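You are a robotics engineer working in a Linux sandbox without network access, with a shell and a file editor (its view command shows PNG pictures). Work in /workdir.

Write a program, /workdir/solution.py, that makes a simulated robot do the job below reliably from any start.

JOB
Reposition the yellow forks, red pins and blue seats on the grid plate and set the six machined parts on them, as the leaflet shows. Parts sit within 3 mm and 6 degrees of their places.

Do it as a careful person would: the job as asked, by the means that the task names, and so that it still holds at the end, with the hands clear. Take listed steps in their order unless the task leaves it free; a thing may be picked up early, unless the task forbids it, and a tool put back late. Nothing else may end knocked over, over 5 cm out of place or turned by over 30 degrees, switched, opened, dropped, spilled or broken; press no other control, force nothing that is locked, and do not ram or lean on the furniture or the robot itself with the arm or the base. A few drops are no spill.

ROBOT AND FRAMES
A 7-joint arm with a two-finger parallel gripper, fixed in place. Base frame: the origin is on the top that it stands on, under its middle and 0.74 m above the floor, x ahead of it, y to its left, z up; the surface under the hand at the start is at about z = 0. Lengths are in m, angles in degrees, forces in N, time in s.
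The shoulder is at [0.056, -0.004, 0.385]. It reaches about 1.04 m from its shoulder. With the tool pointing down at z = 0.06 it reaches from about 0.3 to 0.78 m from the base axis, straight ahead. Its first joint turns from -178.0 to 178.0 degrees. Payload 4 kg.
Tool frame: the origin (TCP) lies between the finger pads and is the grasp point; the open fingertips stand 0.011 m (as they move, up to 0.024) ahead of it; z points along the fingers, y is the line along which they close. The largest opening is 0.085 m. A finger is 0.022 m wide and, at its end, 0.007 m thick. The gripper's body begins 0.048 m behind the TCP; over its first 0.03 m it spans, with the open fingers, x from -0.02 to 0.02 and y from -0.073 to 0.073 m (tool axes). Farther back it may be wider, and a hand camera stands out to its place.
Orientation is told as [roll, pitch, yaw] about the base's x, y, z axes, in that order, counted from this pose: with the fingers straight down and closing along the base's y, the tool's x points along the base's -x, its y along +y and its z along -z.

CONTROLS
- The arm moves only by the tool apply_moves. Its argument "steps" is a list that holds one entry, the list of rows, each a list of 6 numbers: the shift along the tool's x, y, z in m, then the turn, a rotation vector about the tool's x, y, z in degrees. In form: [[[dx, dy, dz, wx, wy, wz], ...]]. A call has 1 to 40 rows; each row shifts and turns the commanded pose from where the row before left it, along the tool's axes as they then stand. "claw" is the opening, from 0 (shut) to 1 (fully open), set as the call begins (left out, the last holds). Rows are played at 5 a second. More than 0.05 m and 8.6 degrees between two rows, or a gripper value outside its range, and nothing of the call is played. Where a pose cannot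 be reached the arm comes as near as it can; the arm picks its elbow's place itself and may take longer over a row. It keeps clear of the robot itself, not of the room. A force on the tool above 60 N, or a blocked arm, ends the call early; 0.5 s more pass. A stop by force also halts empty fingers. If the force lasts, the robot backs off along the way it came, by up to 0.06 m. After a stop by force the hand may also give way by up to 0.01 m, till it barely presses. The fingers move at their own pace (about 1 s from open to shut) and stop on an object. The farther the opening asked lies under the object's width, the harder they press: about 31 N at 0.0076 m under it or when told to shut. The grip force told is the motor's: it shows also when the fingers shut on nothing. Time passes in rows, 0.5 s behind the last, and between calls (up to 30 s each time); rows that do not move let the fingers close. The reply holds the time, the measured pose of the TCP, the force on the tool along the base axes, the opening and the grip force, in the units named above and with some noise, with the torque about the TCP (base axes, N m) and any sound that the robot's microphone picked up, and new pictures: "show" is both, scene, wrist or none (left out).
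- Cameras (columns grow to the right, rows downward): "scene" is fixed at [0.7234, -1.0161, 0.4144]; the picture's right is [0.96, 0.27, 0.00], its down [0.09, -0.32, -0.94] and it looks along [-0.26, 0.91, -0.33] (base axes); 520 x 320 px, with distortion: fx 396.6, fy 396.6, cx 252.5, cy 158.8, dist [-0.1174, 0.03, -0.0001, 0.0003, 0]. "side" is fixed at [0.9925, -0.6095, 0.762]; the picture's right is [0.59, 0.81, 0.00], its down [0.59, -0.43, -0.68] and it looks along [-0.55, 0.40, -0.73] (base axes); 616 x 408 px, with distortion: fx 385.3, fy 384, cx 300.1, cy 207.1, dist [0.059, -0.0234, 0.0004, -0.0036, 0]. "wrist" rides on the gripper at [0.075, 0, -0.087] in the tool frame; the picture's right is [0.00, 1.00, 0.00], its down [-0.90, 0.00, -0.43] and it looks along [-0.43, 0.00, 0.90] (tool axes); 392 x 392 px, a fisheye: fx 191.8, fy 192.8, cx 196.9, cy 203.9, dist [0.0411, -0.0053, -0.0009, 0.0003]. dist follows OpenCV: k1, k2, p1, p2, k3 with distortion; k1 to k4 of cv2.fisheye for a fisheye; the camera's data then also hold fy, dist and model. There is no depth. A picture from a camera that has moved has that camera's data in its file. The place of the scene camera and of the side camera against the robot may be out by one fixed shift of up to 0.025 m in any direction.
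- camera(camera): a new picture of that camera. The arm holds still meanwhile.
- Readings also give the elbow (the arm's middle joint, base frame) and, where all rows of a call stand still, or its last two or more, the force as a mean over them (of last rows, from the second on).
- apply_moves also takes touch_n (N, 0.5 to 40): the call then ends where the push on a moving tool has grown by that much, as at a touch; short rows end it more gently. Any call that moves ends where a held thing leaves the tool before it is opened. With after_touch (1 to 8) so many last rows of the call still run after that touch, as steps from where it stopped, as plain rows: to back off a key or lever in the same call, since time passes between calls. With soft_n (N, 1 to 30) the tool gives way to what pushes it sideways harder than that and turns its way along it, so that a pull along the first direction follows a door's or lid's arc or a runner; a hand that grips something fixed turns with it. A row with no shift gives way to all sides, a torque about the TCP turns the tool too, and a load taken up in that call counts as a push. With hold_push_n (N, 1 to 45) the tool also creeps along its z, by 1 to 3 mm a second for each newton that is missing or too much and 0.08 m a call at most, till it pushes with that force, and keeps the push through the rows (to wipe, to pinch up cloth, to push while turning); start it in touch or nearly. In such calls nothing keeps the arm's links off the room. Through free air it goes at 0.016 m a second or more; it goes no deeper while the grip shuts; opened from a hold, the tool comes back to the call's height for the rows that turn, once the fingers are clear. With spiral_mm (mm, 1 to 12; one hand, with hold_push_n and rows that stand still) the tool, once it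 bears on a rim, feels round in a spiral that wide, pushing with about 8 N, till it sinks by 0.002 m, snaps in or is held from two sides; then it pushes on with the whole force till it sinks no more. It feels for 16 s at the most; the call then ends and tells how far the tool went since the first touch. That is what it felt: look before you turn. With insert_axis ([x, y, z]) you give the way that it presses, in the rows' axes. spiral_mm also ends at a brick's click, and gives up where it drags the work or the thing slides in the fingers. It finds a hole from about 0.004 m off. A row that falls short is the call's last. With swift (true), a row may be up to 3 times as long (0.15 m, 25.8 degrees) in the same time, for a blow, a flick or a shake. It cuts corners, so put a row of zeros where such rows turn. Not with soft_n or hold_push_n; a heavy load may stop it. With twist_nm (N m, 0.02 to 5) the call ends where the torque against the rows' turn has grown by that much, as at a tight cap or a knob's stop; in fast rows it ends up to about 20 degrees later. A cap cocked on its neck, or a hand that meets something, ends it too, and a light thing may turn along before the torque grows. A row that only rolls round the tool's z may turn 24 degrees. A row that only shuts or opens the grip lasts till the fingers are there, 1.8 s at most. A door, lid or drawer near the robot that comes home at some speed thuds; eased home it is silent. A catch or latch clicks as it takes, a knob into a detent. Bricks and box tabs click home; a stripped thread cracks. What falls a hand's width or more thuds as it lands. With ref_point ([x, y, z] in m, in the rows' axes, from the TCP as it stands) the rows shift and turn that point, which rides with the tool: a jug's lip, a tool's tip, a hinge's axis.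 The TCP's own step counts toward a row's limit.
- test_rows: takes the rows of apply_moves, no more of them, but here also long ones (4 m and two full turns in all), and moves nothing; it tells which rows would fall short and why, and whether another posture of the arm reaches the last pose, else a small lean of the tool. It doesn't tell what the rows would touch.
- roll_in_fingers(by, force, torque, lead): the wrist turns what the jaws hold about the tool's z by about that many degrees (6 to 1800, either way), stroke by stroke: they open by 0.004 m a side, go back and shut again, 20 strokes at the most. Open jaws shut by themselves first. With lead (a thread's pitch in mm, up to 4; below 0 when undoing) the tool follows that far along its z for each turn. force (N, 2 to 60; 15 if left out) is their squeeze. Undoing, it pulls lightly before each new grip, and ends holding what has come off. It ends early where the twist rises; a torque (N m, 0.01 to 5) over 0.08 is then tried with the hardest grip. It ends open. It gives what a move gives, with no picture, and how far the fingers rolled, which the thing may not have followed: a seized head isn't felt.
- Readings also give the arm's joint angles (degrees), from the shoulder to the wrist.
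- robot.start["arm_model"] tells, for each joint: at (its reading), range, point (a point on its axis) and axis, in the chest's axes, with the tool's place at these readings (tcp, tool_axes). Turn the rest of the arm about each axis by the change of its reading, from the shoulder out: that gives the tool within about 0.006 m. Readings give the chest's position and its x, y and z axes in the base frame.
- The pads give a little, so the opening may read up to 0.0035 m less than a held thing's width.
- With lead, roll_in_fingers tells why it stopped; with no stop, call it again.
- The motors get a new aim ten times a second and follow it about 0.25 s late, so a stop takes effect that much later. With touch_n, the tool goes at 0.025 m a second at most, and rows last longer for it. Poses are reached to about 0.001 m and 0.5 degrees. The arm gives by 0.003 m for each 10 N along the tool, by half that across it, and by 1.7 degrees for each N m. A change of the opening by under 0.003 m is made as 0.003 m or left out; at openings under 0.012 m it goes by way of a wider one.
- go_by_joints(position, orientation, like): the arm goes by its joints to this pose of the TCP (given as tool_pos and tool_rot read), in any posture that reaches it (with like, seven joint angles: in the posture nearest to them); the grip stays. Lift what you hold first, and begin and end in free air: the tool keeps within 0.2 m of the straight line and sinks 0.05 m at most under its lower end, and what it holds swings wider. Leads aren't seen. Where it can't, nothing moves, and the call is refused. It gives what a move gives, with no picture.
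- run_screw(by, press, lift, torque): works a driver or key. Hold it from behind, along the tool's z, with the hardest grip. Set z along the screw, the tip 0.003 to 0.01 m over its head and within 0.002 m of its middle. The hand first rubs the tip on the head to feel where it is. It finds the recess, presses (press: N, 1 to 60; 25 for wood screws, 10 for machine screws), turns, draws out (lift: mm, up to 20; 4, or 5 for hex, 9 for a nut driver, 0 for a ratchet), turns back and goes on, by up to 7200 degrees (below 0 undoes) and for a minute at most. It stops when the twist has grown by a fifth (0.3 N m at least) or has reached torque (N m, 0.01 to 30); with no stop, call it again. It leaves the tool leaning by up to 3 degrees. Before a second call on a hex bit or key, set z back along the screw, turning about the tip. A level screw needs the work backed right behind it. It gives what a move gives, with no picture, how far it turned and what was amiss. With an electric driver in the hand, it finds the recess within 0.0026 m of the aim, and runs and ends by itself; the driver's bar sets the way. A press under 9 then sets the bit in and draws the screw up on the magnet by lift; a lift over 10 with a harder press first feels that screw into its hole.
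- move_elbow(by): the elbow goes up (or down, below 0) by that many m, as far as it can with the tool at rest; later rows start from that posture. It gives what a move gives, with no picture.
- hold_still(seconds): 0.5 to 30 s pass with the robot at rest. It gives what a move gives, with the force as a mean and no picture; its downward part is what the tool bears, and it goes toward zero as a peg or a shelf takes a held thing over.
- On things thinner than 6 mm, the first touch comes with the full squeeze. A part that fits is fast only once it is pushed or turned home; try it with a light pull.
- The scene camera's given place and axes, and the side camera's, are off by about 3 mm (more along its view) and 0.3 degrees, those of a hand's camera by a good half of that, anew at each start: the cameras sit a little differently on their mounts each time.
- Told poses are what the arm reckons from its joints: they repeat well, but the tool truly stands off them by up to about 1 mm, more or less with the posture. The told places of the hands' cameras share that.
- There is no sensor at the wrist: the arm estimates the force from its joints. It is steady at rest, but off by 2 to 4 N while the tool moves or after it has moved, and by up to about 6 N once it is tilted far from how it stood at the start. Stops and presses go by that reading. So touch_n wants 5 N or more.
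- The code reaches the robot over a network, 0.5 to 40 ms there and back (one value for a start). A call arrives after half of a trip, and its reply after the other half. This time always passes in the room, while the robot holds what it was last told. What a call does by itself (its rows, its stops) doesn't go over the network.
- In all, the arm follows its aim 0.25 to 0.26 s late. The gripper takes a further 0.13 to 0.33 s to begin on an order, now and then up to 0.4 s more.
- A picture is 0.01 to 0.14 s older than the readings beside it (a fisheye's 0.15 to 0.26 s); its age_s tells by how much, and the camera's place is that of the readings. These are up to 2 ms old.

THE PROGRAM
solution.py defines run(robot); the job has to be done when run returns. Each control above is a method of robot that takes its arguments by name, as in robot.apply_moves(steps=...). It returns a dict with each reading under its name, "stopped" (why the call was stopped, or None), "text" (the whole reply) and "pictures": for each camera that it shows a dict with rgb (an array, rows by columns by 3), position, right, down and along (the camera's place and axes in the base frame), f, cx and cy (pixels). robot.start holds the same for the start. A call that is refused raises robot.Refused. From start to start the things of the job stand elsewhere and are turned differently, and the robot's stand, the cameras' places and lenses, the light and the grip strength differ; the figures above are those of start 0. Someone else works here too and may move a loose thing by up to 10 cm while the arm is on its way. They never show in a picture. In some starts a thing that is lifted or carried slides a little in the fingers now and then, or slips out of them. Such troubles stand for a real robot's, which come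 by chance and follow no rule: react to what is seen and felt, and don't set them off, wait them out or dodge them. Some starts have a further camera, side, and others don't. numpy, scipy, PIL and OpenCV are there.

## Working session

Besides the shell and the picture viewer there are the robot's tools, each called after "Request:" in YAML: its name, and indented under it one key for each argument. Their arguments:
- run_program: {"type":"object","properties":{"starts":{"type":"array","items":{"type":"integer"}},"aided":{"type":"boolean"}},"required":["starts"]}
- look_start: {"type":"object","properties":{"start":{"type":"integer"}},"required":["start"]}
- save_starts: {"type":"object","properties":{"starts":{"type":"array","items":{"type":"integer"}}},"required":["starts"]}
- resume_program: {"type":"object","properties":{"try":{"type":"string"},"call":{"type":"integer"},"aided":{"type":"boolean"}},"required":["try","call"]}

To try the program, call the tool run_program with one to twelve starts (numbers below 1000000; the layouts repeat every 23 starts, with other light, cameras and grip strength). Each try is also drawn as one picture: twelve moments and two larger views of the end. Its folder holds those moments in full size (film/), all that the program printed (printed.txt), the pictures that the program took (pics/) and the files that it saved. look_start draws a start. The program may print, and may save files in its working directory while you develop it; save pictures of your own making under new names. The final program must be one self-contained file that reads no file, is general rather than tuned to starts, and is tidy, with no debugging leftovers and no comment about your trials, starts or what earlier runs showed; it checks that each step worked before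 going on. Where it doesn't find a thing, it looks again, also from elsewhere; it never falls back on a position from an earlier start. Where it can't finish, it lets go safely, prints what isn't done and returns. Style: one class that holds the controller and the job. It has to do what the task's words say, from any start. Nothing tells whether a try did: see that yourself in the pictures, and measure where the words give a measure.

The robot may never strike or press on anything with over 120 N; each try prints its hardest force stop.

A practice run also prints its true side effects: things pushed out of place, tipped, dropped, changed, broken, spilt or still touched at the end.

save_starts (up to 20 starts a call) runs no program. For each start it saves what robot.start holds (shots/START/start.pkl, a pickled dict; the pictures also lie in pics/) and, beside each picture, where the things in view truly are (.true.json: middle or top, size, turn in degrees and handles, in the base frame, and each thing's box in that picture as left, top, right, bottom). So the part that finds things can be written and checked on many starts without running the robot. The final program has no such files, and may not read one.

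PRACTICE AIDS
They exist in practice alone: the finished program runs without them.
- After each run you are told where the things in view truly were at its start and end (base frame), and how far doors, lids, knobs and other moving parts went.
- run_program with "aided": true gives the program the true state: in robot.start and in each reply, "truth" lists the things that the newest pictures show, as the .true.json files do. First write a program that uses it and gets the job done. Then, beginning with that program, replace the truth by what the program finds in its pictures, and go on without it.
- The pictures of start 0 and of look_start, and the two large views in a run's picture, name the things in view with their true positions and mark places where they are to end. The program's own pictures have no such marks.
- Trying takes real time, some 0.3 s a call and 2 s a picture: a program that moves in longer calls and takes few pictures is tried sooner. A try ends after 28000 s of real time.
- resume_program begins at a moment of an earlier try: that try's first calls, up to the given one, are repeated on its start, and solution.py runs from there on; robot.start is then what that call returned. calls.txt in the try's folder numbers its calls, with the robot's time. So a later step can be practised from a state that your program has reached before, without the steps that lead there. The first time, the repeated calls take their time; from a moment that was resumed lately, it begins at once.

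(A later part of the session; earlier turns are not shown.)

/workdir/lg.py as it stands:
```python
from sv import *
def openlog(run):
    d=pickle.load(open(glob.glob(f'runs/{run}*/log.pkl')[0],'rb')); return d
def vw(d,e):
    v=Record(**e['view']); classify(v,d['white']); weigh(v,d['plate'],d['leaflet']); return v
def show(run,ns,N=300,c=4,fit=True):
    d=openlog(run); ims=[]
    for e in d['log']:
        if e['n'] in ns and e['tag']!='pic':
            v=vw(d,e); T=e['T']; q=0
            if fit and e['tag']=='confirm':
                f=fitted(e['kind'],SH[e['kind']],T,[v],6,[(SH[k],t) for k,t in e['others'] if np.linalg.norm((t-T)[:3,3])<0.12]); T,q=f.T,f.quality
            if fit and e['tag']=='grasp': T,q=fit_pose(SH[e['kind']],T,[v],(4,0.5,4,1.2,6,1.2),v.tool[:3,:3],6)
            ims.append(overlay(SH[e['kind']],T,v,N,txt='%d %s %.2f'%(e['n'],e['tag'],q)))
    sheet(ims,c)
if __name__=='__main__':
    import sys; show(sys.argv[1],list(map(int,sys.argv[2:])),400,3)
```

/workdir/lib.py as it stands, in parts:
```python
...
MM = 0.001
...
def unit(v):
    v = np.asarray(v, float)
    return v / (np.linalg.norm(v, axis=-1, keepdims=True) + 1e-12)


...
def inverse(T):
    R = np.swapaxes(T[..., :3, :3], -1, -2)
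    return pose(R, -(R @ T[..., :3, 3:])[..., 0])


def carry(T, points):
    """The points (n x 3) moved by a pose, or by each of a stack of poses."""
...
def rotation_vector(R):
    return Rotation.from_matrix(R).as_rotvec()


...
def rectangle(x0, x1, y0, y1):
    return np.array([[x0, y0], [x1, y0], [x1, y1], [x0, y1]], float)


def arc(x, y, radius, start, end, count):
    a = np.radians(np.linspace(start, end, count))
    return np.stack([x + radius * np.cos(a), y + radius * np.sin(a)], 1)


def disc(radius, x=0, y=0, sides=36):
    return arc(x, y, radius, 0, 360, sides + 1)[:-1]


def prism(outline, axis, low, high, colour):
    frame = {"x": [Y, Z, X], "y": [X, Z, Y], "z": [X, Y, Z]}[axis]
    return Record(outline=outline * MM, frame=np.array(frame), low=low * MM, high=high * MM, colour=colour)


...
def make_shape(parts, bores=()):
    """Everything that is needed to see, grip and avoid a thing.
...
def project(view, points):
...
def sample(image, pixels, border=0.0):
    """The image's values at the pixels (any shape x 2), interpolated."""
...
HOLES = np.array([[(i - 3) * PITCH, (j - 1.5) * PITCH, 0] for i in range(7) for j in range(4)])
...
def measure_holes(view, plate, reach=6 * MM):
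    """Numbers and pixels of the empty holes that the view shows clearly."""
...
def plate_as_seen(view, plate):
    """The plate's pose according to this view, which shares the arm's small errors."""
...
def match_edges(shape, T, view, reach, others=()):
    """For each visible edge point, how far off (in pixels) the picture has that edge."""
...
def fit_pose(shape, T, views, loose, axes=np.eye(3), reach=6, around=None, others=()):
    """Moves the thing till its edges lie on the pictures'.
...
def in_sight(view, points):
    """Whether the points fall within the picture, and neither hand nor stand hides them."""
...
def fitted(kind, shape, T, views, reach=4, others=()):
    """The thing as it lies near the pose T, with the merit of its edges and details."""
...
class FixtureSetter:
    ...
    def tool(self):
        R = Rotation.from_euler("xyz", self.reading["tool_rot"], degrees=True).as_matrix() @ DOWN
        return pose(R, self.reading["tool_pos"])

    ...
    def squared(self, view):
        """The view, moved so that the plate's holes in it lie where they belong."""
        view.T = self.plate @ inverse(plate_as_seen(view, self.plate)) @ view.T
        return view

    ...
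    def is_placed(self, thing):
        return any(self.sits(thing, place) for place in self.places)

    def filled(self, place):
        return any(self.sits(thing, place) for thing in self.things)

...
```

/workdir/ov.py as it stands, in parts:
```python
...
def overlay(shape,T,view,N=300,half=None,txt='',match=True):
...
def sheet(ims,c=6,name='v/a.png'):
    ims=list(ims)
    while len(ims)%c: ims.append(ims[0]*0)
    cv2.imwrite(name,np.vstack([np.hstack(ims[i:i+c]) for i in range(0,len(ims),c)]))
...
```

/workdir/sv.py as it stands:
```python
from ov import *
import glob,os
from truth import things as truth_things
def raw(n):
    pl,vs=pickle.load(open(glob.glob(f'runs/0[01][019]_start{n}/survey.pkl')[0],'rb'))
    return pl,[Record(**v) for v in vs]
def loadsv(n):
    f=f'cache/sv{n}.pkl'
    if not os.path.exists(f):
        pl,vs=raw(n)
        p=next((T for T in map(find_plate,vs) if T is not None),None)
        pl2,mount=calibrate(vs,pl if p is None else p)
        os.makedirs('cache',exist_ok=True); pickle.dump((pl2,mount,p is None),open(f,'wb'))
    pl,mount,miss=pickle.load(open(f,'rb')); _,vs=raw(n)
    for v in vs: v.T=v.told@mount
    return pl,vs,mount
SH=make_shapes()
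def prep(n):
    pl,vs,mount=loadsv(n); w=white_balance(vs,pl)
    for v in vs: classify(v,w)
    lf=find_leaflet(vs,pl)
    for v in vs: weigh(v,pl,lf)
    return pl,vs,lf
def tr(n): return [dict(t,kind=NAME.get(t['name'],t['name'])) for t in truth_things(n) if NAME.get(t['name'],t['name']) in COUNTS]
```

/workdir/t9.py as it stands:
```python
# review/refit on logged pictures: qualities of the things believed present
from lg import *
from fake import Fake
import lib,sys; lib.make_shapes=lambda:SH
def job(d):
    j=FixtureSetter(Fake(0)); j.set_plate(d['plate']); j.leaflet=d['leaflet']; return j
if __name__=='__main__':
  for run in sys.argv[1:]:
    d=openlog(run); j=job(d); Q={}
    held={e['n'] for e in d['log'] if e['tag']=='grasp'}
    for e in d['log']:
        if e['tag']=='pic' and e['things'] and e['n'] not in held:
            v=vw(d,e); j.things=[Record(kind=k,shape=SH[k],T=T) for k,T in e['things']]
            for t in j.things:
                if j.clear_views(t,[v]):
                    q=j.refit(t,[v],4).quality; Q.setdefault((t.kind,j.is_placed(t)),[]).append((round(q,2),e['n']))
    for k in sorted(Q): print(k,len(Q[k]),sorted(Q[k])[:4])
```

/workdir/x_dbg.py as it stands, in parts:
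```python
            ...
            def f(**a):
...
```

Request:
run_program:
  starts: [3,7,9,17]
  aided: true

```text
start 3: the program ran to its end; ended at 562 s after 345 calls; force stops 0; side effects: none; picture: runs/015_start3/film.png
truly, at the start (base frame, m): yellow fork middle [0.221, 0.468, 0.018], turned 121.0 degrees; yellow fork middle [0.25, 0.241, 0.045], turned -180.0 degrees; red locating pin middle [0.168, 0.238, 0.024], turned -73.0 degrees; red locating pin middle [0.503, 0.078, 0.024], turned -12.0 degrees; red locating pin middle [0.466, 0.45, 0.024], turned 91.0 degrees; red locating pin middle [0.132, 0.393, 0.012], turned -56.0 degrees; blue seat middle [0.618, 0.446, 0.018], turned 2.0 degrees; blue seat middle [0.364, 0.379, 0.019], turned -2.0 degrees; blue seat middle [0.339, 0.069, 0.018], turned -19.0 degrees; brass shaft middle [0.82, 0.078, 0.012], turned 90.0 degrees; pillow block middle [0.7, 0.499, 0.022], turned -106.0 degrees; black tie bar middle [0.743, 0.208, 0.008], turned 166.0 degrees; brass bush middle [0.221, 0.376, 0.02], turned -17.0 degrees; steel bush middle [0.117, 0.431, 0.02], turned 7.0 degrees; nylon bush middle [0.098, 0.271, 0.02], turned -164.0 degrees; leaflet middle [0.369, -0.087, 0.133], turned 179.0 degrees
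truly, at the end (base frame, m): yellow fork middle [0.576, 0.155, 0.045], turned 90.0 degrees; yellow fork middle [0.464, 0.155, 0.045], turned -90.0 degrees; red locating pin middle [0.58, 0.305, 0.031], turned 90.0 degrees; red locating pin middle [0.46, 0.305, 0.031], turned -101.0 degrees; red locating pin middle [0.4, 0.245, 0.031], turned 119.0 degrees; red locating pin middle [0.52, 0.305, 0.031], turned 103.0 degrees; blue seat middle [0.22, 0.125, 0.025], turned 121.0 degrees; blue seat middle [0.28, 0.185, 0.025], turned 71.0 degrees; blue seat middle [0.34, 0.125, 0.025], turned -5.0 degrees; brass shaft middle [0.518, 0.155, 0.066], turned -179.0 degrees; pillow block middle [0.55, 0.305, 0.058], turned 0.0 degrees; black tie bar middle [0.43, 0.275, 0.044], turned -135.0 degrees; brass bush middle [0.34, 0.126, 0.052], turned 61.0 degrees; steel bush middle [0.28, 0.186, 0.052], turned 6.0 degrees; nylon bush middle [0.221, 0.126, 0.052], turned 159.0 degrees; leaflet middle [0.369, -0.087, 0.133], turned 179.0 degrees
All is in place.

start 7: the program ran to its end; ended at 273 s after 149 calls; force stops 0; side effects: none; picture: runs/015_start7/film.png
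truly, at the start (base frame, m): yellow fork middle [0.364, 0.214, 0.018], turned 176.0 degrees; yellow fork middle [0.431, 0.065, 0.045], turned -135.0 degrees; red locating pin middle [0.662, 0.053, 0.024], turned -62.0 degrees; red locating pin middle [0.628, 0.451, 0.024], turned 179.0 degrees; red locating pin middle [0.475, 0.275, 0.024], turned 11.0 degrees; red locating pin middle [0.349, 0.146, 0.012], turned -33.0 degrees; blue seat middle [0.825, 0.191, 0.019], turned 47.0 degrees; blue seat middle [0.561, 0.374, 0.018], turned 67.0 degrees; blue seat middle [0.258, 0.163, 0.018], turned -52.0 degrees; brass shaft middle [0.826, 0.402, 0.012], turned 151.0 degrees; pillow block middle [0.457, 0.378, 0.022], turned -54.0 degrees; black tie bar middle [0.548, 0.49, 0.008], turned 174.0 degrees; brass bush middle [0.325, -0.053, 0.02], turned -131.0 degrees; steel bush middle [0.317, 0.038, 0.02], turned -129.0 degrees; nylon bush middle [0.226, -0.02, 0.02], turned -108.0 degrees
truly, at the end (base frame, m): yellow fork middle [0.643, 0.155, 0.045], turned -45.0 degrees; yellow fork middle [0.722, 0.234, 0.045], turned 135.0 degrees; red locating pin middle [0.662, 0.053, 0.024], turned -62.0 degrees; red locating pin middle [0.628, 0.451, 0.024], turned 179.0 degrees; red locating pin middle [0.475, 0.275, 0.024], turned 11.0 degrees; red locating pin middle [0.424, -0.269, 0.012], turned -38.0 degrees; blue seat middle [0.825, 0.191, 0.019], turned 47.0 degrees; blue seat middle [0.561, 0.374, 0.018], turned 67.0 degrees; blue seat middle [0.258, 0.163, 0.018], turned -52.0 degrees; brass shaft middle [0.826, 0.402, 0.012], turned 151.0 degrees; pillow block middle [0.457, 0.378, 0.022], turned -54.0 degrees; black tie bar middle [0.548, 0.49, 0.008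], turned 174.0 degrees; brass bush middle [0.325, -0.053, 0.02], turned -131.0 degrees; steel bush middle [0.317, 0.038, 0.02], turned -129.0 degrees; nylon bush middle [0.226, -0.02, 0.02], turned -108.0 degrees; leaflet middle [0.734, -0.076, 0.133], turned -136.0 degrees
Trying again: no clear way for the arm.
Trying again: no clear way for the arm.
Trying again: no clear way for the arm.
Trying again: no clear way for the arm.
Trying again: no clear way for the arm.
Trying again: no clear way for the arm.
Stopping: the pin would not go on.
Not done: pin at A1, pin at B1, pin at C1, pin at D2, seat at E4, seat at F3, seat at G4, pillow block at A1-B1, tie bar at C1-D2, shaft at A3-C4, brass bush at E4, steel bush at F3, nylon bush at G4

start 9: the program ran to its end; ended at 447 s after 221 calls; force stops 0; side effects: none; picture: runs/015_start9/film.png
truly, at the start (base frame, m): yellow fork middle [0.75, 0.199, 0.045], turned 0.0 degrees; yellow fork middle [0.98, 0.1, 0.018], turned -56.0 degrees; red locating pin middle [0.311, 0.239, 0.024], turned -14.0 degrees; red locating pin middle [0.316, 0.158, 0.024], turned 7.0 degrees; red locating pin middle [0.532, 0.114, 0.012], turned 175.0 degrees; red locating pin middle [0.643, 0.124, 0.024], turned 92.0 degrees; blue seat middle [0.578, 0.429, 0.018], turned 40.0 degrees; blue seat middle [0.196, 0.391, 0.018], turned -12.0 degrees; blue seat middle [0.738, 0.446, 0.019], turned 6.0 degrees; brass shaft middle [0.218, 0.256, 0.012], turned -168.0 degrees; pillow block middle [0.299, 0.384, 0.022], turned -145.0 degrees; black tie bar middle [0.577, 0.049, 0.008], turned -61.0 degrees; brass bush middle [0.785, 0.046, 0.02], turned 150.0 degrees; steel bush middle [0.671, 0.075, 0.02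], turned 81.0 degrees; nylon bush middle [0.855, 0.204, 0.02], turned 170.0 degrees
truly, at the end (base frame, m): yellow fork middle [0.536, 0.345, 0.045], turned 90.0 degrees; yellow fork middle [0.424, 0.346, 0.045], turned -91.0 degrees; red locating pin middle [0.539, 0.195, 0.031], turned -12.0 degrees; red locating pin middle [0.42, 0.195, 0.031], turned -26.0 degrees; red locating pin middle [0.483, 0.146, 0.012], turned -70.0 degrees; red locating pin middle [0.48, 0.195, 0.031], turned 41.0 degrees; blue seat middle [0.578, 0.429, 0.018], turned 40.0 degrees; blue seat middle [0.196, 0.391, 0.018], turned -12.0 degrees; blue seat middle [0.738, 0.446, 0.019], turned 6.0 degrees; brass shaft middle [0.218, 0.256, 0.012], turned -168.0 degrees; pillow block middle [0.299, 0.384, 0.022], turned -145.0 degrees; black tie bar middle [0.577, 0.049, 0.008], turned -61.0 degrees; brass bush middle [0.785, 0.046, 0.02], turned 150.0 degrees; steel bush middle [0.671, 0.075, 0.02], turned 81.0 degrees; nylon bush middle [0.855, 0.204, 0.02], turned 170.0 degrees
Trying again: no clear way for the arm.
Trying again: the fork slipped out of the fingers.
Trying again: the arm did not get where it should.
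Stopping: the pin would not go on.
Not done: pin at D2, seat at E4, seat at F3, seat at G4, pillow block at A1-B1, tie bar at C1-D2, shaft at A3-C4, brass bush at E4, steel bush at F3, nylon bush at G4

start 17: the program ran to its end; ended at 607 s after 340 calls; force stops 0; side effects: none; picture: runs/015_start17/film.png
truly, at the start (base frame, m): yellow fork middle [0.661, 0.143, 0.029], turned 0.0 degrees; yellow fork middle [0.578, 0.116, 0.018], turned -77.0 degrees; red locating pin middle [0.537, 0.472, 0.012], turned 0.0 degrees; red locating pin middle [0.446, 0.07, 0.024], turned -55.0 degrees; red locating pin middle [0.429, 0.137, 0.024], turned 126.0 degrees; red locating pin middle [0.243, 0.292, 0.012], turned 100.0 degrees; blue seat middle [0.335, 0.445, 0.019], turned 174.0 degrees; blue seat middle [0.221, 0.472, 0.018], turned -50.0 degrees; blue seat middle [0.672, 0.436, 0.018], turned -160.0 degrees; brass shaft middle [0.068, 0.281, 0.012], turned -48.0 degrees; pillow block middle [0.323, 0.007, 0.022], turned -6.0 degrees; black tie bar middle [0.196, 0.275, 0.008], turned -113.0 degrees; brass bush middle [0.786, 0.195, 0.02], turned 29.0 degrees; steel bush middle [0.83, 0.31, 0.02], turned -6.0 degrees; nylon bush middle [0.793, 0.027, 0.02], turned -114.0 degrees
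truly, at the end (base frame, m): yellow fork middle [0.436, 0.345, 0.045], turned 90.0 degrees; yellow fork middle [0.324, 0.345, 0.045], turned -90.0 degrees; red locating pin middle [0.32, 0.196, 0.031], turned 169.0 degrees; red locating pin middle [0.38, 0.195, 0.031], turned -25.0 degrees; red locating pin middle [0.5, 0.256, 0.031], turned 66.0 degrees; red locating pin middle [0.44, 0.195, 0.031], turned -163.0 degrees; blue seat middle [0.68, 0.376, 0.025], turned 141.0 degrees; blue seat middle [0.56, 0.375, 0.025], turned -50.0 degrees; blue seat middle [0.62, 0.316, 0.025], turned 125.0 degrees; brass shaft middle [0.378, 0.345, 0.066], turned -179.0 degrees; pillow block middle [0.351, 0.195, 0.058], turned 0.0 degrees; black tie bar middle [0.469, 0.226, 0.044], turned -135.0 degrees; brass bush middle [0.56, 0.376, 0.052], turned 13.0 degrees; steel bush middle [0.62, 0.316, 0.052], turned -37.0 degrees; nylon bush middle [0.681, 0.376, 0.052], turned -102.0 degrees; leaflet middle [0.59, 0.589, 0.133], turned -5.0 degrees
All is in place.
```

```bash
cd /workdir; cat > dl.sh <<'EOF'
# dl.sh run from to : log lines between two call numbers
awk -F'[][ ]' -v a=${2:-0} -v b=${3:-9999} '$1==""{n=$2} n>=a && n<=b' runs/$1*/dbg.txt | grep -v REFUSED | cut -c1-150
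EOF
cat > odd.sh <<'EOF'
# unusual lines of runs
for r in "$@"; do for d in runs/$r*; do echo "== $d"; grep -E 'STOP|SHORT|SOUND|\*\*\*|forget|SEARCH|RECOVER [a-z]|push False|END|bench' $d/dbg.txt | cut -c1-130 | head -${N:-14}; done; done
EOF
sh odd.sh 015_start3 015_start17; sh dl.sh 015_start7 45 | head -20; echo; sh dl.sh 015_start9 0 | head -70
```

```text
== runs/015_start3
[66 t118] PICK fork [253.3 487.7  24. ] tilt 0 w 68 open 78 legs 2 -> bench tilt 0
[110 t194] STOP apply_moves stopped in row 5: it sank and bears again, or is held from two sides; the commanded pose i
[116 t209] PICK pin [149.7 406.8  11.9] tilt 0 w 46 open 56 legs 2 -> bench tilt 0
*** All is in place.
[345 t562] END real 593 cpu 66
== runs/015_start17
[24 t59] PICK fork [541.8 107.7  24. ] tilt 0 w 80 open 85 legs 2 -> bench tilt 0
[77 t148] PICK pin [265.1 296.5  11.8] tilt 15 w 24 open 33 legs 2 -> bench tilt 15
[106 t208] PICK pin [535.7 448.   11.8] tilt 0 w 24 open 33 legs 2 -> bench tilt 0
[176 t343] STOP apply_moves stopped in row 5: it sank and bears again, or is held from two sides; the commanded pose i
*** All is in place.
[340 t607] END real 633 cpu 60
[47 t113] grasp q 0.52/0.55 w 68.0 [-0.6  0.3 -0.1] [ 0.2 -0.4  0.6] err [0.4 1.2 0.1] tilt 1/0
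[50 t116] STOP apply_moves stopped in row 5: it sank and bears again, or is held from two sides; the commanded pose i
[50 t125] push True 11.6s [2.2 2.7 0.3] F [ 2.  -0.7 -1.6]
[54 t128] confirm fork q 0.67 moved 3.2 1.0 err [-1.9 -0.6 -0.4] tilt 0/0 PLACED
[58 t138] confirm pin q 0.55 moved 1.2 0.7 err [-1.1 -0.3 -0.2] tilt 90/90 
[58 t138] PICK pin [361.4 164.8  11.8] tilt 8 w 46 open 56 legs 2 -> bench tilt 8
[64 t149] grasp q 0.63/0.68 w 46.8 [0.1 0.8 0. ] [-0.1  0.  -0.5] err [-0.6 -0.4 -0.3] tilt 90/90
[66 t151] push True 2.3s [ 0.8 -0.1  0.1] F [-1.   2.1  6.9]
[70 t155] confirm pin q 0.53 moved 0.6 0.9 err [ 0.1 -0.7 -0.2] tilt 90/90 
[72 t160] confirm pin q 0.64 moved 0.6 1.1 err [ 0.1 -0.1 -0.2] tilt 90/90 
[72 t160] PICK pin [ 437.1 -255.    11.8] tilt 22 w 24 open 33 legs 1 -> ['D2'] tilt 68
*** Trying again: no clear way for the arm.
[76 t166] RECOVER pin 0.0236
[82 t174] confirm pin q 0.65 moved 0.7 2.2 err [ 0.3  0.7 -0.2] tilt 90/90 
[84 t177] confirm pin q 0.63 moved 5.1 180.0 err [ 4.   4.2 -0.2] tilt 90/90 
[86 t185] confirm pin q 0.58 moved 5.9 176.2 err [ 0.4 -0.5 -0.2] tilt 90/90 
[88 t192] confirm pin q 0.63 moved 0.3 1.5 err [ 0.1 -0.4 -0.2] tilt 90/90 
[88 t192] PICK pin [ 440.1 -252.4   11.8] tilt 22 w 24 open 33 legs 1 -> ['D2'] tilt 68
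*** Trying again: no clear way for the arm.
[92 t197] RECOVER pin 0.0236

[20 t50] confirm fork q 0.71 moved 6.4 180.0 err [-0.   1.7 -2.6] tilt 90/90 
[20 t50] PICK fork [948.8  80.3  21.2] tilt 68 w 80 open 85 legs 2 -> bench tilt 68
[29 t68] grasp q 0.67/0.69 w 80.0 [0.  0.1 0.7] [ 0.5 -0.  -0. ] err [-0.3  0.4 -1.6] tilt 90/90
[31 t71] push True 2.4s [ 0.3  0.2 -1.6] F [0.6 1.5 3.8]
[35 t74] confirm fork q 0.62 moved 1.5 0.5 err [-1.   0.3 -0.1] tilt 90/90 
*** Trying again: no clear way for the arm.
[37 t82] confirm fork q 0.86 moved 2.7 0.8 err [ 1.1 -0.9 -1.1] tilt 90/90 
[37 t82] PICK fork [123.9 495.   22.9] tilt 37 w 68 open 78 legs 1 -> ['A3', 'A4'] tilt 53
[46 t98] grasp q 0.81/0.81 w 67.9 [-0.5  0.6 -1. ] [0.  0.3 0.1] err [-0.3 -1.2 -0.8] tilt 0/1
[49 t119] push True 20.8s [-1.3  0.1 -1.6] F [ -8.6 -10.2   7.8]
[53 t123] confirm fork q 0.70 moved 2.3 1.6 err [ 2.  -1.2 -0.2] tilt 0/0 PLACED
[58 t134] confirm fork q 0.88 moved 0.8 0.1 err [-0.7 -0.2 -0.8] tilt 0/0 
[58 t134] PICK fork [749.2 192.7   6.5] tilt 0 w 14 open 23 legs 1 -> ['C3', 'C4'] tilt 0
[63 t140] STOP apply_moves stopped in row 11: the held thing left the tool; the commanded pose is now the measured on
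*** Trying again: the fork slipped out of the fingers.
[63 t142] RECOVER fork 0.0
[63 t142] forget fork [749.2 192.7   6.5]
[65 t145] SEARCH ['fork']
[69 t150] searched; missing []
[74 t161] confirm fork q 0.63 moved 1.8 0.0 err [-1.7  0.7 -0.1] tilt 90/90 
[76 t164] confirm fork q 0.79 moved 1.9 2.4 err [-0.9  0.3 -1.7] tilt 88/90 
[78 t166] confirm fork q 0.66 moved 0.6 0.5 err [-1.4 -0.1 -2. ] tilt 87/90 
[78 t166] PICK fork [665.  284.1  40.2] tilt 57 w 68 open 78 legs 2 -> ['B1', 'C1'] tilt 30
[84 t181] grasp q 0.59/0.60 w 67.9 [0.4 0.9 1. ] [-0.   0.6  0.1] err [ 0.8 -1.4  0.7] tilt 1/3
[86 t185] push True 3.5s [0.4 0.8 0.3] F [ 1.1 -1.4  7.5]
[90 t189] confirm fork q 0.74 moved 1.7 0.9 err [-0.6 -1.2 -0.8] tilt 0/0 
[95 t203] confirm fork q 0.83 moved 0.5 0.2 err [-0.1 -1.2 -0.8] tilt 0/0 
[95 t203] PICK fork [509.9 195.9   6.5] tilt 0 w 68 open 78 legs 1 -> ['C3', 'C4'] tilt 0
[101 t213] grasp q 0.66/0.67 w 67.9 [0.  0.5 0.1] [ 0.3 -0.1 -0.3] err [-0.8 -0.4  0.1] tilt 0/0
[103 t216] push True 3.2s [ 1.3  0.1 -0.4] F [ 1.9 -0.3  4.9]
[107 t220] confirm fork q 0.80 moved 0.8 0.3 err [-2.2 -0.1 -0.2] tilt 0/0 PLACED
[111 t228] confirm pin q 0.02 moved 5.6 178.5 err [ 50.3 -26.7  -0.2] tilt 90/90 
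[111 t228] forget pin [534.  137.1  11.9]
[111 t228] SEARCH ['pin']
[113 t231] searched; missing []
[115 t239] confirm pin q 0.78 moved 0.6 0.8 err [-0.8 -0.8 -0.9] tilt 0/0 
[115 t239] PICK pin [315.2 157.2  -0.3] tilt 7 w 24 open 33 legs 1 -> ['A1'] tilt 8
[123 t249] grasp q 0.70/0.76 w 23.9 [-0.3  0.2 -0.1] [-0.  -0.1  0. ] err [-0.8 -0.1 -0.8] tilt 0/1
[125 t253] push True 3.2s [-0.4 -0.   0.2] F [-2.  -1.3 11.4]
[129 t256] confirm pin q 0.77 moved 0.9 0.4 err [-0.  -0.2 -0.6] tilt 0/0 PLACED
[131 t262] confirm pin q 0.85 moved 0.7 0.9 err [-0.5 -0.8 -0.9] tilt 0/0 
[131 t262] PICK pin [310.5 238.2  -0.3] tilt 8 w 24 open 33 legs 1 -> ['C1'] tilt 8
[137 t270] grasp q 0.73/0.74 w 23.6 [0.7 0.4 0.3] [-0.  0.  0.] err [-0.2 -0.7  1.7] tilt 0/1
[139 t273] push True 3.0s [ 1.2 -0.2  1.6] F [ 0.2 -0.8 10.9]
[143 t277] confirm pin q 0.81 moved 1.5 0.3 err [ 1.  -0.1 -0.6] tilt 0/0 PLACED
[145 t282] confirm pin q 0.78 moved 1.7 2.5 err [-1.1 -0.3 -0.9] tilt 0/0 
[145 t282] PICK pin [641.9 123.7  -0.3] tilt 0 w 24 open 33 legs 1 -> ['B1'] tilt 0
[150 t288] STOP apply_moves stopped in row 1: the held thing left the tool; the commanded pose is now the measured one
*** Trying again: the arm did not get where it should.
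[150 t288] RECOVER pin 0.0081
[156 t299] confirm pin q 0.88 moved 18.7 176.7 err [ 0.1  0.3 -0.9] tilt 0/0 
[158 t304] confirm pin q 0.80 moved 0.9 0.6 err [-0.8  0.1 -0.9] tilt 0/0 
[158 t304] PICK pin [ 87.2 499.1  -0.3] tilt 0 w 24 open 33 legs 1 -> ['B1'] tilt 0
[164 t315] grasp q 0.78/0.77 w 23.9 [-0.7  0.9 -0.2] [0.1 0.2 0. ] err [-1.1  0.  -0.4] tilt 0/0
[166 t318] push True 3.2s [ 0.5 -0.1  0.3] F [-2.1 -1.3  8.8]
[170 t321] confirm pin q 0.61 moved 0.8 0.4 err [-0.  -0.1 -0.6] tilt 0/0 PLACED
[170 t321] forget pin [460.6 140.1  11.8]
[170 t321] SEARCH ['pin']
[176 t331] searched; missing []
[176 t331] forget pin [460.8 138.8  11.9]
[176 t331] SEARCH ['pin']
[180 t341] searched; missing []
[180 t341] forget pin [461.  138.8  11.9]
[180 t341] SEARCH ['pin']
[184 t351] searched; missing []
[184 t351] forget pin [460.4 138.9  11.9]
[184 t351] SEARCH ['pin']
[188 t361] searched; missing []
[188 t361] forget pin [460.9 138.5  11.9]
[188 t361] SEARCH ['pin']
```

```bash
cd /workdir; export OMP_NUM_THREADS=1 OPENBLAS_NUM_THREADS=1; rm -f v/a.png; cat > t12.py <<'EOF'
from t9 import *
def crop(v,c,half,N=400,marks=()):
    u=project(v,c); h=half/np.linalg.norm(c-v.T[:3,3])*v.f[0]; k=N/2/h
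    im=cv2.warpAffine(v.rgb[...,::-1].copy(),np.array([[k,0,N/2-k*u[0]],[0,k,N/2-k*u[1]]]),(N,N),flags=cv2.INTER_CUBIC)
    for p in marks: cv2.circle(im,tuple(((project(v,p)-u)*k+N/2).astype(int)),2,(0,255,255),-1)
    return im
if __name__=='__main__':
  ims=[]
  for run,n in (('015_start7',47),('015_start9',46),('014_start3',64)):
    d=openlog(run); e=[e for e in d['log'] if e['n']==n and e['tag']=='grasp'][0]; v=vw(d,e); pl=d['plate']
    T,q=fit_pose(SH['fork'],e['T'],[v],(4,.7,4,2,8,2),v.tool[:3,:3],6)
    num,px=measure_holes(v,pl,4*MM); p2=plate_as_seen(v,pl); c=T[:3,3]*[1,1,0]+[0,0,0.02]
    print(run,len(num),'plate shift',(carry(p2@inverse(pl),c)-c)*1e3,'mount',d['mount'][:3,3]*1e3,np.degrees(rotation_vector(d['mount'][:3,:3])),'resid',np.abs(project(v,carry(p2,HOLES[num]))-px).mean())
    im=cv2.resize(v.rgb[...,::-1],(420,420))
    for p in px: cv2.circle(im,tuple((p*420/392).astype(int)),3,(0,255,255),-1)
    ims+=[im,overlay(SH['fork'],T,v,420,txt='%.2f'%q)]
  sheet(ims[0::2]+ims[1::2],3)
EOF
python3 t12.py
```

```text
015_start7 7 plate shift [-0.2813 -0.5166 -0.4504] mount [ 2.528   1.7877 -1.5812] [-0.1825 -0.0077 -0.0319] resid 0.13550521969746399
015_start9 21 plate shift [-0.6329 -0.29    0.275 ] mount [ 1.2831  1.5011 -0.0061] [-0.1439 -0.027  -0.0916] resid 0.062096076023371166
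014_start3 10 plate shift [ 1.0581 -0.0488  1.0716] mount [-0.2189  0.4361  0.6349] [0.186  0.0185 0.1207] resid 0.09512033596126557
```

View /workdir/v/a.png

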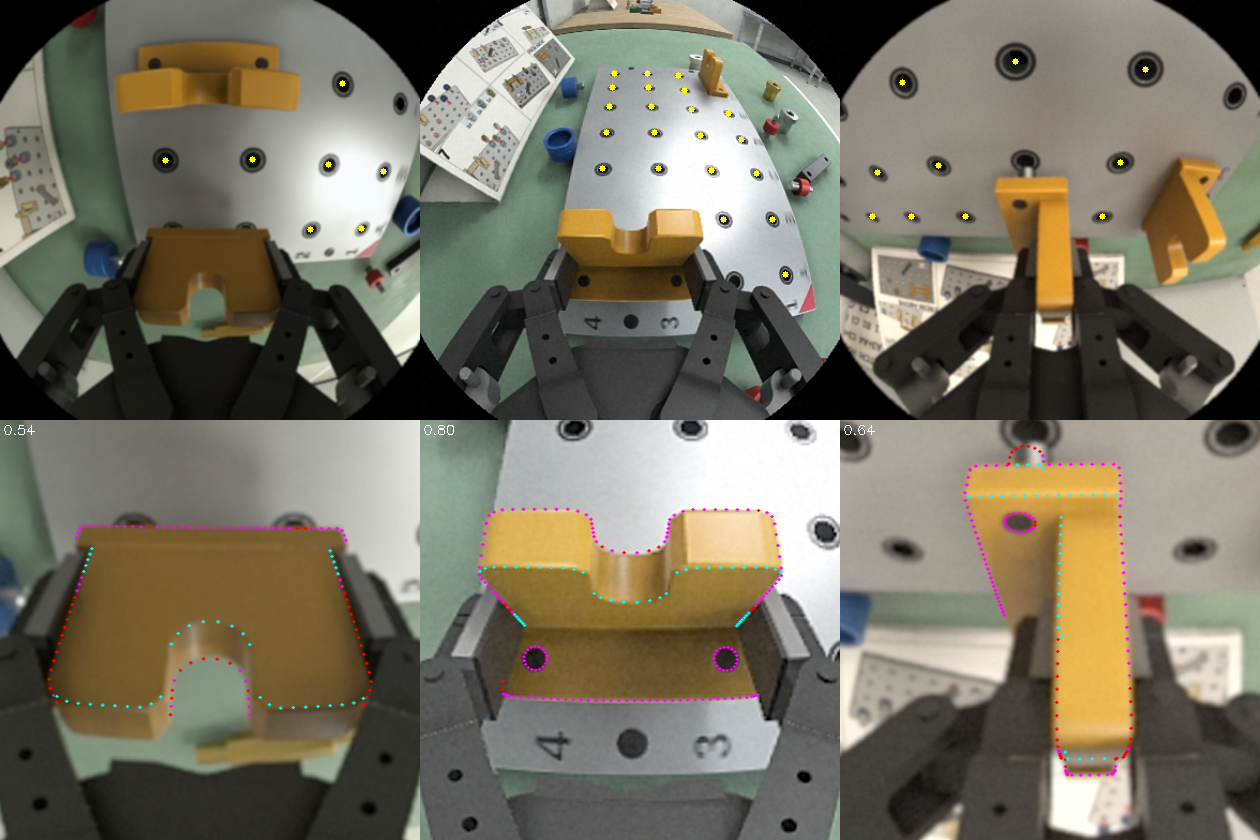

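```bash
cd /workdir; export OMP_NUM_THREADS=1 OPENBLAS_NUM_THREADS=1; cat > t13.py <<'EOF'
from t9 import *
def fork(d):
    up=np.r_[[[-d['w'],d['zb']],[d['w'],d['zb']]],arc(d['w']-d['r'],d['h']-d['r'],d['r'],0,90,5),[[d['s']+d['c'],d['h']],[d['s'],d['h']-d['c']]],arc(0,d['sz'],d['s'],0,-180,9),[[-d['s'],d['h']-d['c']],[-d['s']-d['c'],d['h']]],arc(d['r']-d['w'],d['h']-d['r'],d['r'],90,180,5)]
    return make_shape([prism(rectangle(-d['L'],d['L'],d['y0'],d['y1']),'z',13,d['zb'],'yellow'),prism(up,'y',d['u0'],d['u1'],'yellow'),prism(disc(4.7,-30,sides=16),'z',.5,13,'metal'),prism(disc(4.7,30,sides=16),'z',.5,13,'metal')],[((x,d['by'],d['zb']),Z,3.75) for x in (-30,30)])
def shaft(d): return make_shape([prism(disc(d['R'],sides=6),'x',-d['a'],d['a'],'yellow'),prism(disc(d['r'],sides=24),'x',-d['L'],-d['a'],'yellow'),prism(disc(d['r'],sides=24),'x',d['a'],d['L'],'yellow')])
def tune(mk,D,obs,loose):
    def cost(D):
        s=mk(D); tot=0
        for T,v in obs:
            if loose: T=fit_pose(s,T,[v],loose,reach=2)[0]
            m=match_edges(s,T,v,2.5); tot+=np.sum(m.weight*np.exp(-0.5*(m.off/0.8)**2))/np.where(m.main,1,0.3).sum()
        return tot/len(obs)
    c0=cost(D); print(len(obs),c0)
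    for st in (1,0.5,0.25):
        for k in D:
            for sg in (1,-1):
                while True:
                    e=dict(D); e[k]+=sg*st; c=cost(e)
                    if c>c0+1e-3: D,c0=e,c
                    else: break
    print(c0,D); return D
obs=[]; obs2=[]
for run in ('014_start14','015_start3','015_start17','015_start9','015_start7'):
    d=openlog(run); j=job(d); k=0
    for e in d['log']:
        if e['tag']=='confirm':
            j.things=[Record(kind=k_,shape=SH[k_],T=T) for k_,T in e['others']]
            if e['kind']=='shaft' and e['T'][2,3]<0.02:
                v=vw(d,e); obs2.append((fitted('shaft',SH['shaft'],e['T'],[v],6).T,v))
            if any(t.kind=='shaft' and j.is_placed(t) for t in j.things) or k>=8: continue
            for p in j.steps[0]:
                g=Record(kind='fork',shape=SH['fork'],T=j.plate@p.on_plate)
                if j.filled(p) and np.linalg.norm(e['view']['T'][:3,3]-g.T[:3,3])<0.21:
                    v=j.squared(vw(d,e))
                    if in_sight(v,carry(g.T,g.shape.skin)).mean()>0.9: obs.append((g.T,v)); k+=1
if sys.argv[1]=='f': tune(fork,dict(w=34,zb=22.8,r=6.5,h=75,s=9,c=3.5,sz=60,L=40,y0=-13.8,y1=22,u0=8.3,u1=22,by=-2),obs,None)
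else: tune(shaft,dict(R=13.86,a=35,L=60,r=7.75),obs2,[3,3,.02,.02,.02,3])
EOF
python3 t13.py s > o1 & python3 t13.py f; wait; cat o1
```

```text
10 0.6773409415691873
0.7171972652683976 {'w': 33.75, 'zb': 22.05, 'r': 6.25, 'h': 75, 's': 9, 'c': 4.0, 'sz': 60, 'L': 40, 'y0': -13.3, 'y1': 22, 'u0': 8.3, 'u1': 21.75, 'by': -1.5}
3 0.6391387080514307
0.6779582159720149 {'R': 13.86, 'a': 33.75, 'L': 59, 'r': 7.75}
```

```bash
cd /workdir; export OMP_NUM_THREADS=1 OPENBLAS_NUM_THREADS=1; rm -f v/a.png; cat > t14.py <<'EOF'
from t9 import *
def ortho(v,o,ex,ey,hx,hy,px=0.0002):
    a,b=np.meshgrid(np.arange(-hx,hx,px),np.arange(-hy,hy,px)); im=sample(v.rgb,project(v,o+a[...,None]*ex+b[...,None]*ey))[...,::-1].copy()
    im=(255*(im/255.)**0.8).astype(np.uint8)
    for t in (-60,-38,-35,35,38,60): u=int(round((t*MM+hx)/px)); cv2.line(im,(u,0),(u,25),(255,0,0),1); cv2.line(im,(u,im.shape[0]-25),(u,im.shape[0]),(255,0,0),1)
    return im
ims=[]
for run in ('014_start14','015_start3','015_start17'):
    d=openlog(run); j=job(d); p=j.steps[5][0]; T=j.plate@p.on_plate; c=T[:3,3]
    pics=[e for e in d['log'] if e['tag']=='pic' and any(k=='shaft' and np.linalg.norm(t[:3,3]-c)<0.01 for k,t in e['things'])]
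    def sc(e): w=e['view']['T'][:3,3]-c; return abs(w@T[:3,0])+0.3*np.linalg.norm(w)
    pics=[e for e in pics if in_sight(Record(**e['view']),carry(T,SH['shaft'].skin)).mean()>0.8]
    for e in sorted(pics,key=sc)[:2]:
        v=j.squared(vw(d,e)); w=(v.T[:3,3]-c)@T[:3,:3]; ey=unit(np.cross(v.T[:3,3]-c,T[:3,0])); im=ortho(v,c,T[:3,0],ey,0.068,0.02); cv2.putText(im,'%s %s'%(run,(w*1e3).round()),(200,14),0,0.45,(255,255,255)); ims.append(im)
sheet(ims,2)
EOF
python3 t14.py
```

```text
(no output)
```

View /workdir/v/a.png

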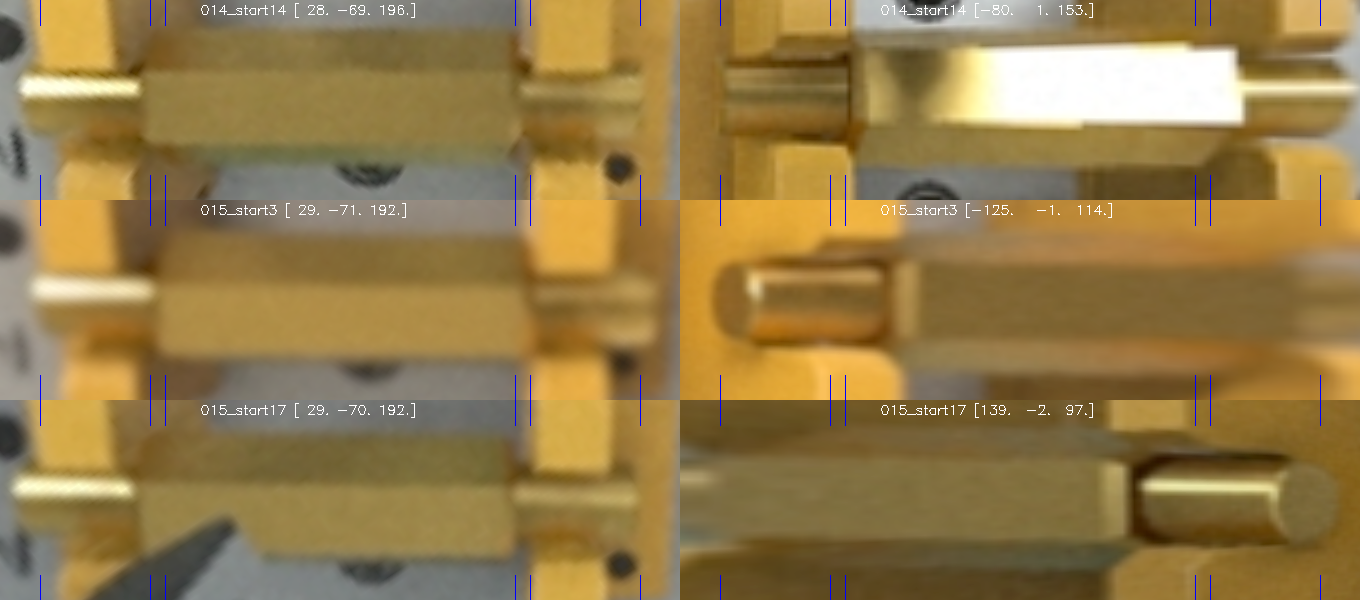

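```bash
cd /workdir; export OMP_NUM_THREADS=1 OPENBLAS_NUM_THREADS=1; rm -f v/a.png; for r in 015_start3 015_start17; do grep -B1 -A3 'PICK shaft' runs/$r/dbg.txt | grep -v REFUSED | cut -c1-140; done; python3 - <<'EOF'
from lg import *
ims=[]
for run in ('015_start3','015_start17'):
    d=openlog(run)
    for e in [e for e in d['log'] if e['kind']=='shaft'][:2]:
        v=vw(d,e); T=e['T']
        if e['tag']=='confirm': f=fitted('shaft',SH['shaft'],T,[v],6); T,q=f.T,f.quality
        else: T,q=fit_pose(SH['shaft'],T,[v],(1.5,1.5,.6,.7,.7,1),v.tool[:3,:3]@e['picked'][:3,:3].T,4)
        ims.append(overlay(SH['shaft'],T,v,350,half=0.062,txt='%s %.2f'%(e['tag'],q)))
sheet(ims,4)
EOF
```

```text
[287 t480] confirm shaft q 0.46 moved 0.7 0.5 err [-0.  -0.2  0. ] tilt 0/0 
[287 t480] PICK shaft [820.   77.8  12. ] tilt 22 w 28 open 56 legs 1 -> ['A3', 'C4'] tilt 23
[293 t491] grasp q 0.17/0.20 w 27.6 [0. 0. 0.] [0. 0. 0.] err [ 0.4 -0.8  2.8] tilt 0/0
[295 t495] push True 3.9s [-0.1  0.2  3. ] F [-2.4 -1.9 11.2]
[298 t498] confirm shaft q 0.66 moved 2.8 0.7 err [ 2.  -0.  -0.2] tilt 0/1 PLACED
[279 t521] confirm shaft q 0.60 moved 1.2 0.6 err [-0.5  0.1  0. ] tilt 0/0 
[279 t521] PICK shaft [ 67.5 281.1  12. ] tilt 30 w 28 open 37 legs 1 -> ['A3', 'C4'] tilt 30
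[286 t533] grasp q 0.14/0.24 w 27.6 [0. 0. 0.] [0. 0. 0.] err [-0.2  0.1  0.5] tilt 180/0
[288 t537] push True 3.9s [-0.8  0.2  0.5] F [-3.1  0.5  6.3]
[291 t540] confirm shaft q 0.64 moved 2.4 0.3 err [ 2.6  0.5 -0.1] tilt 180/0 PLACED
```

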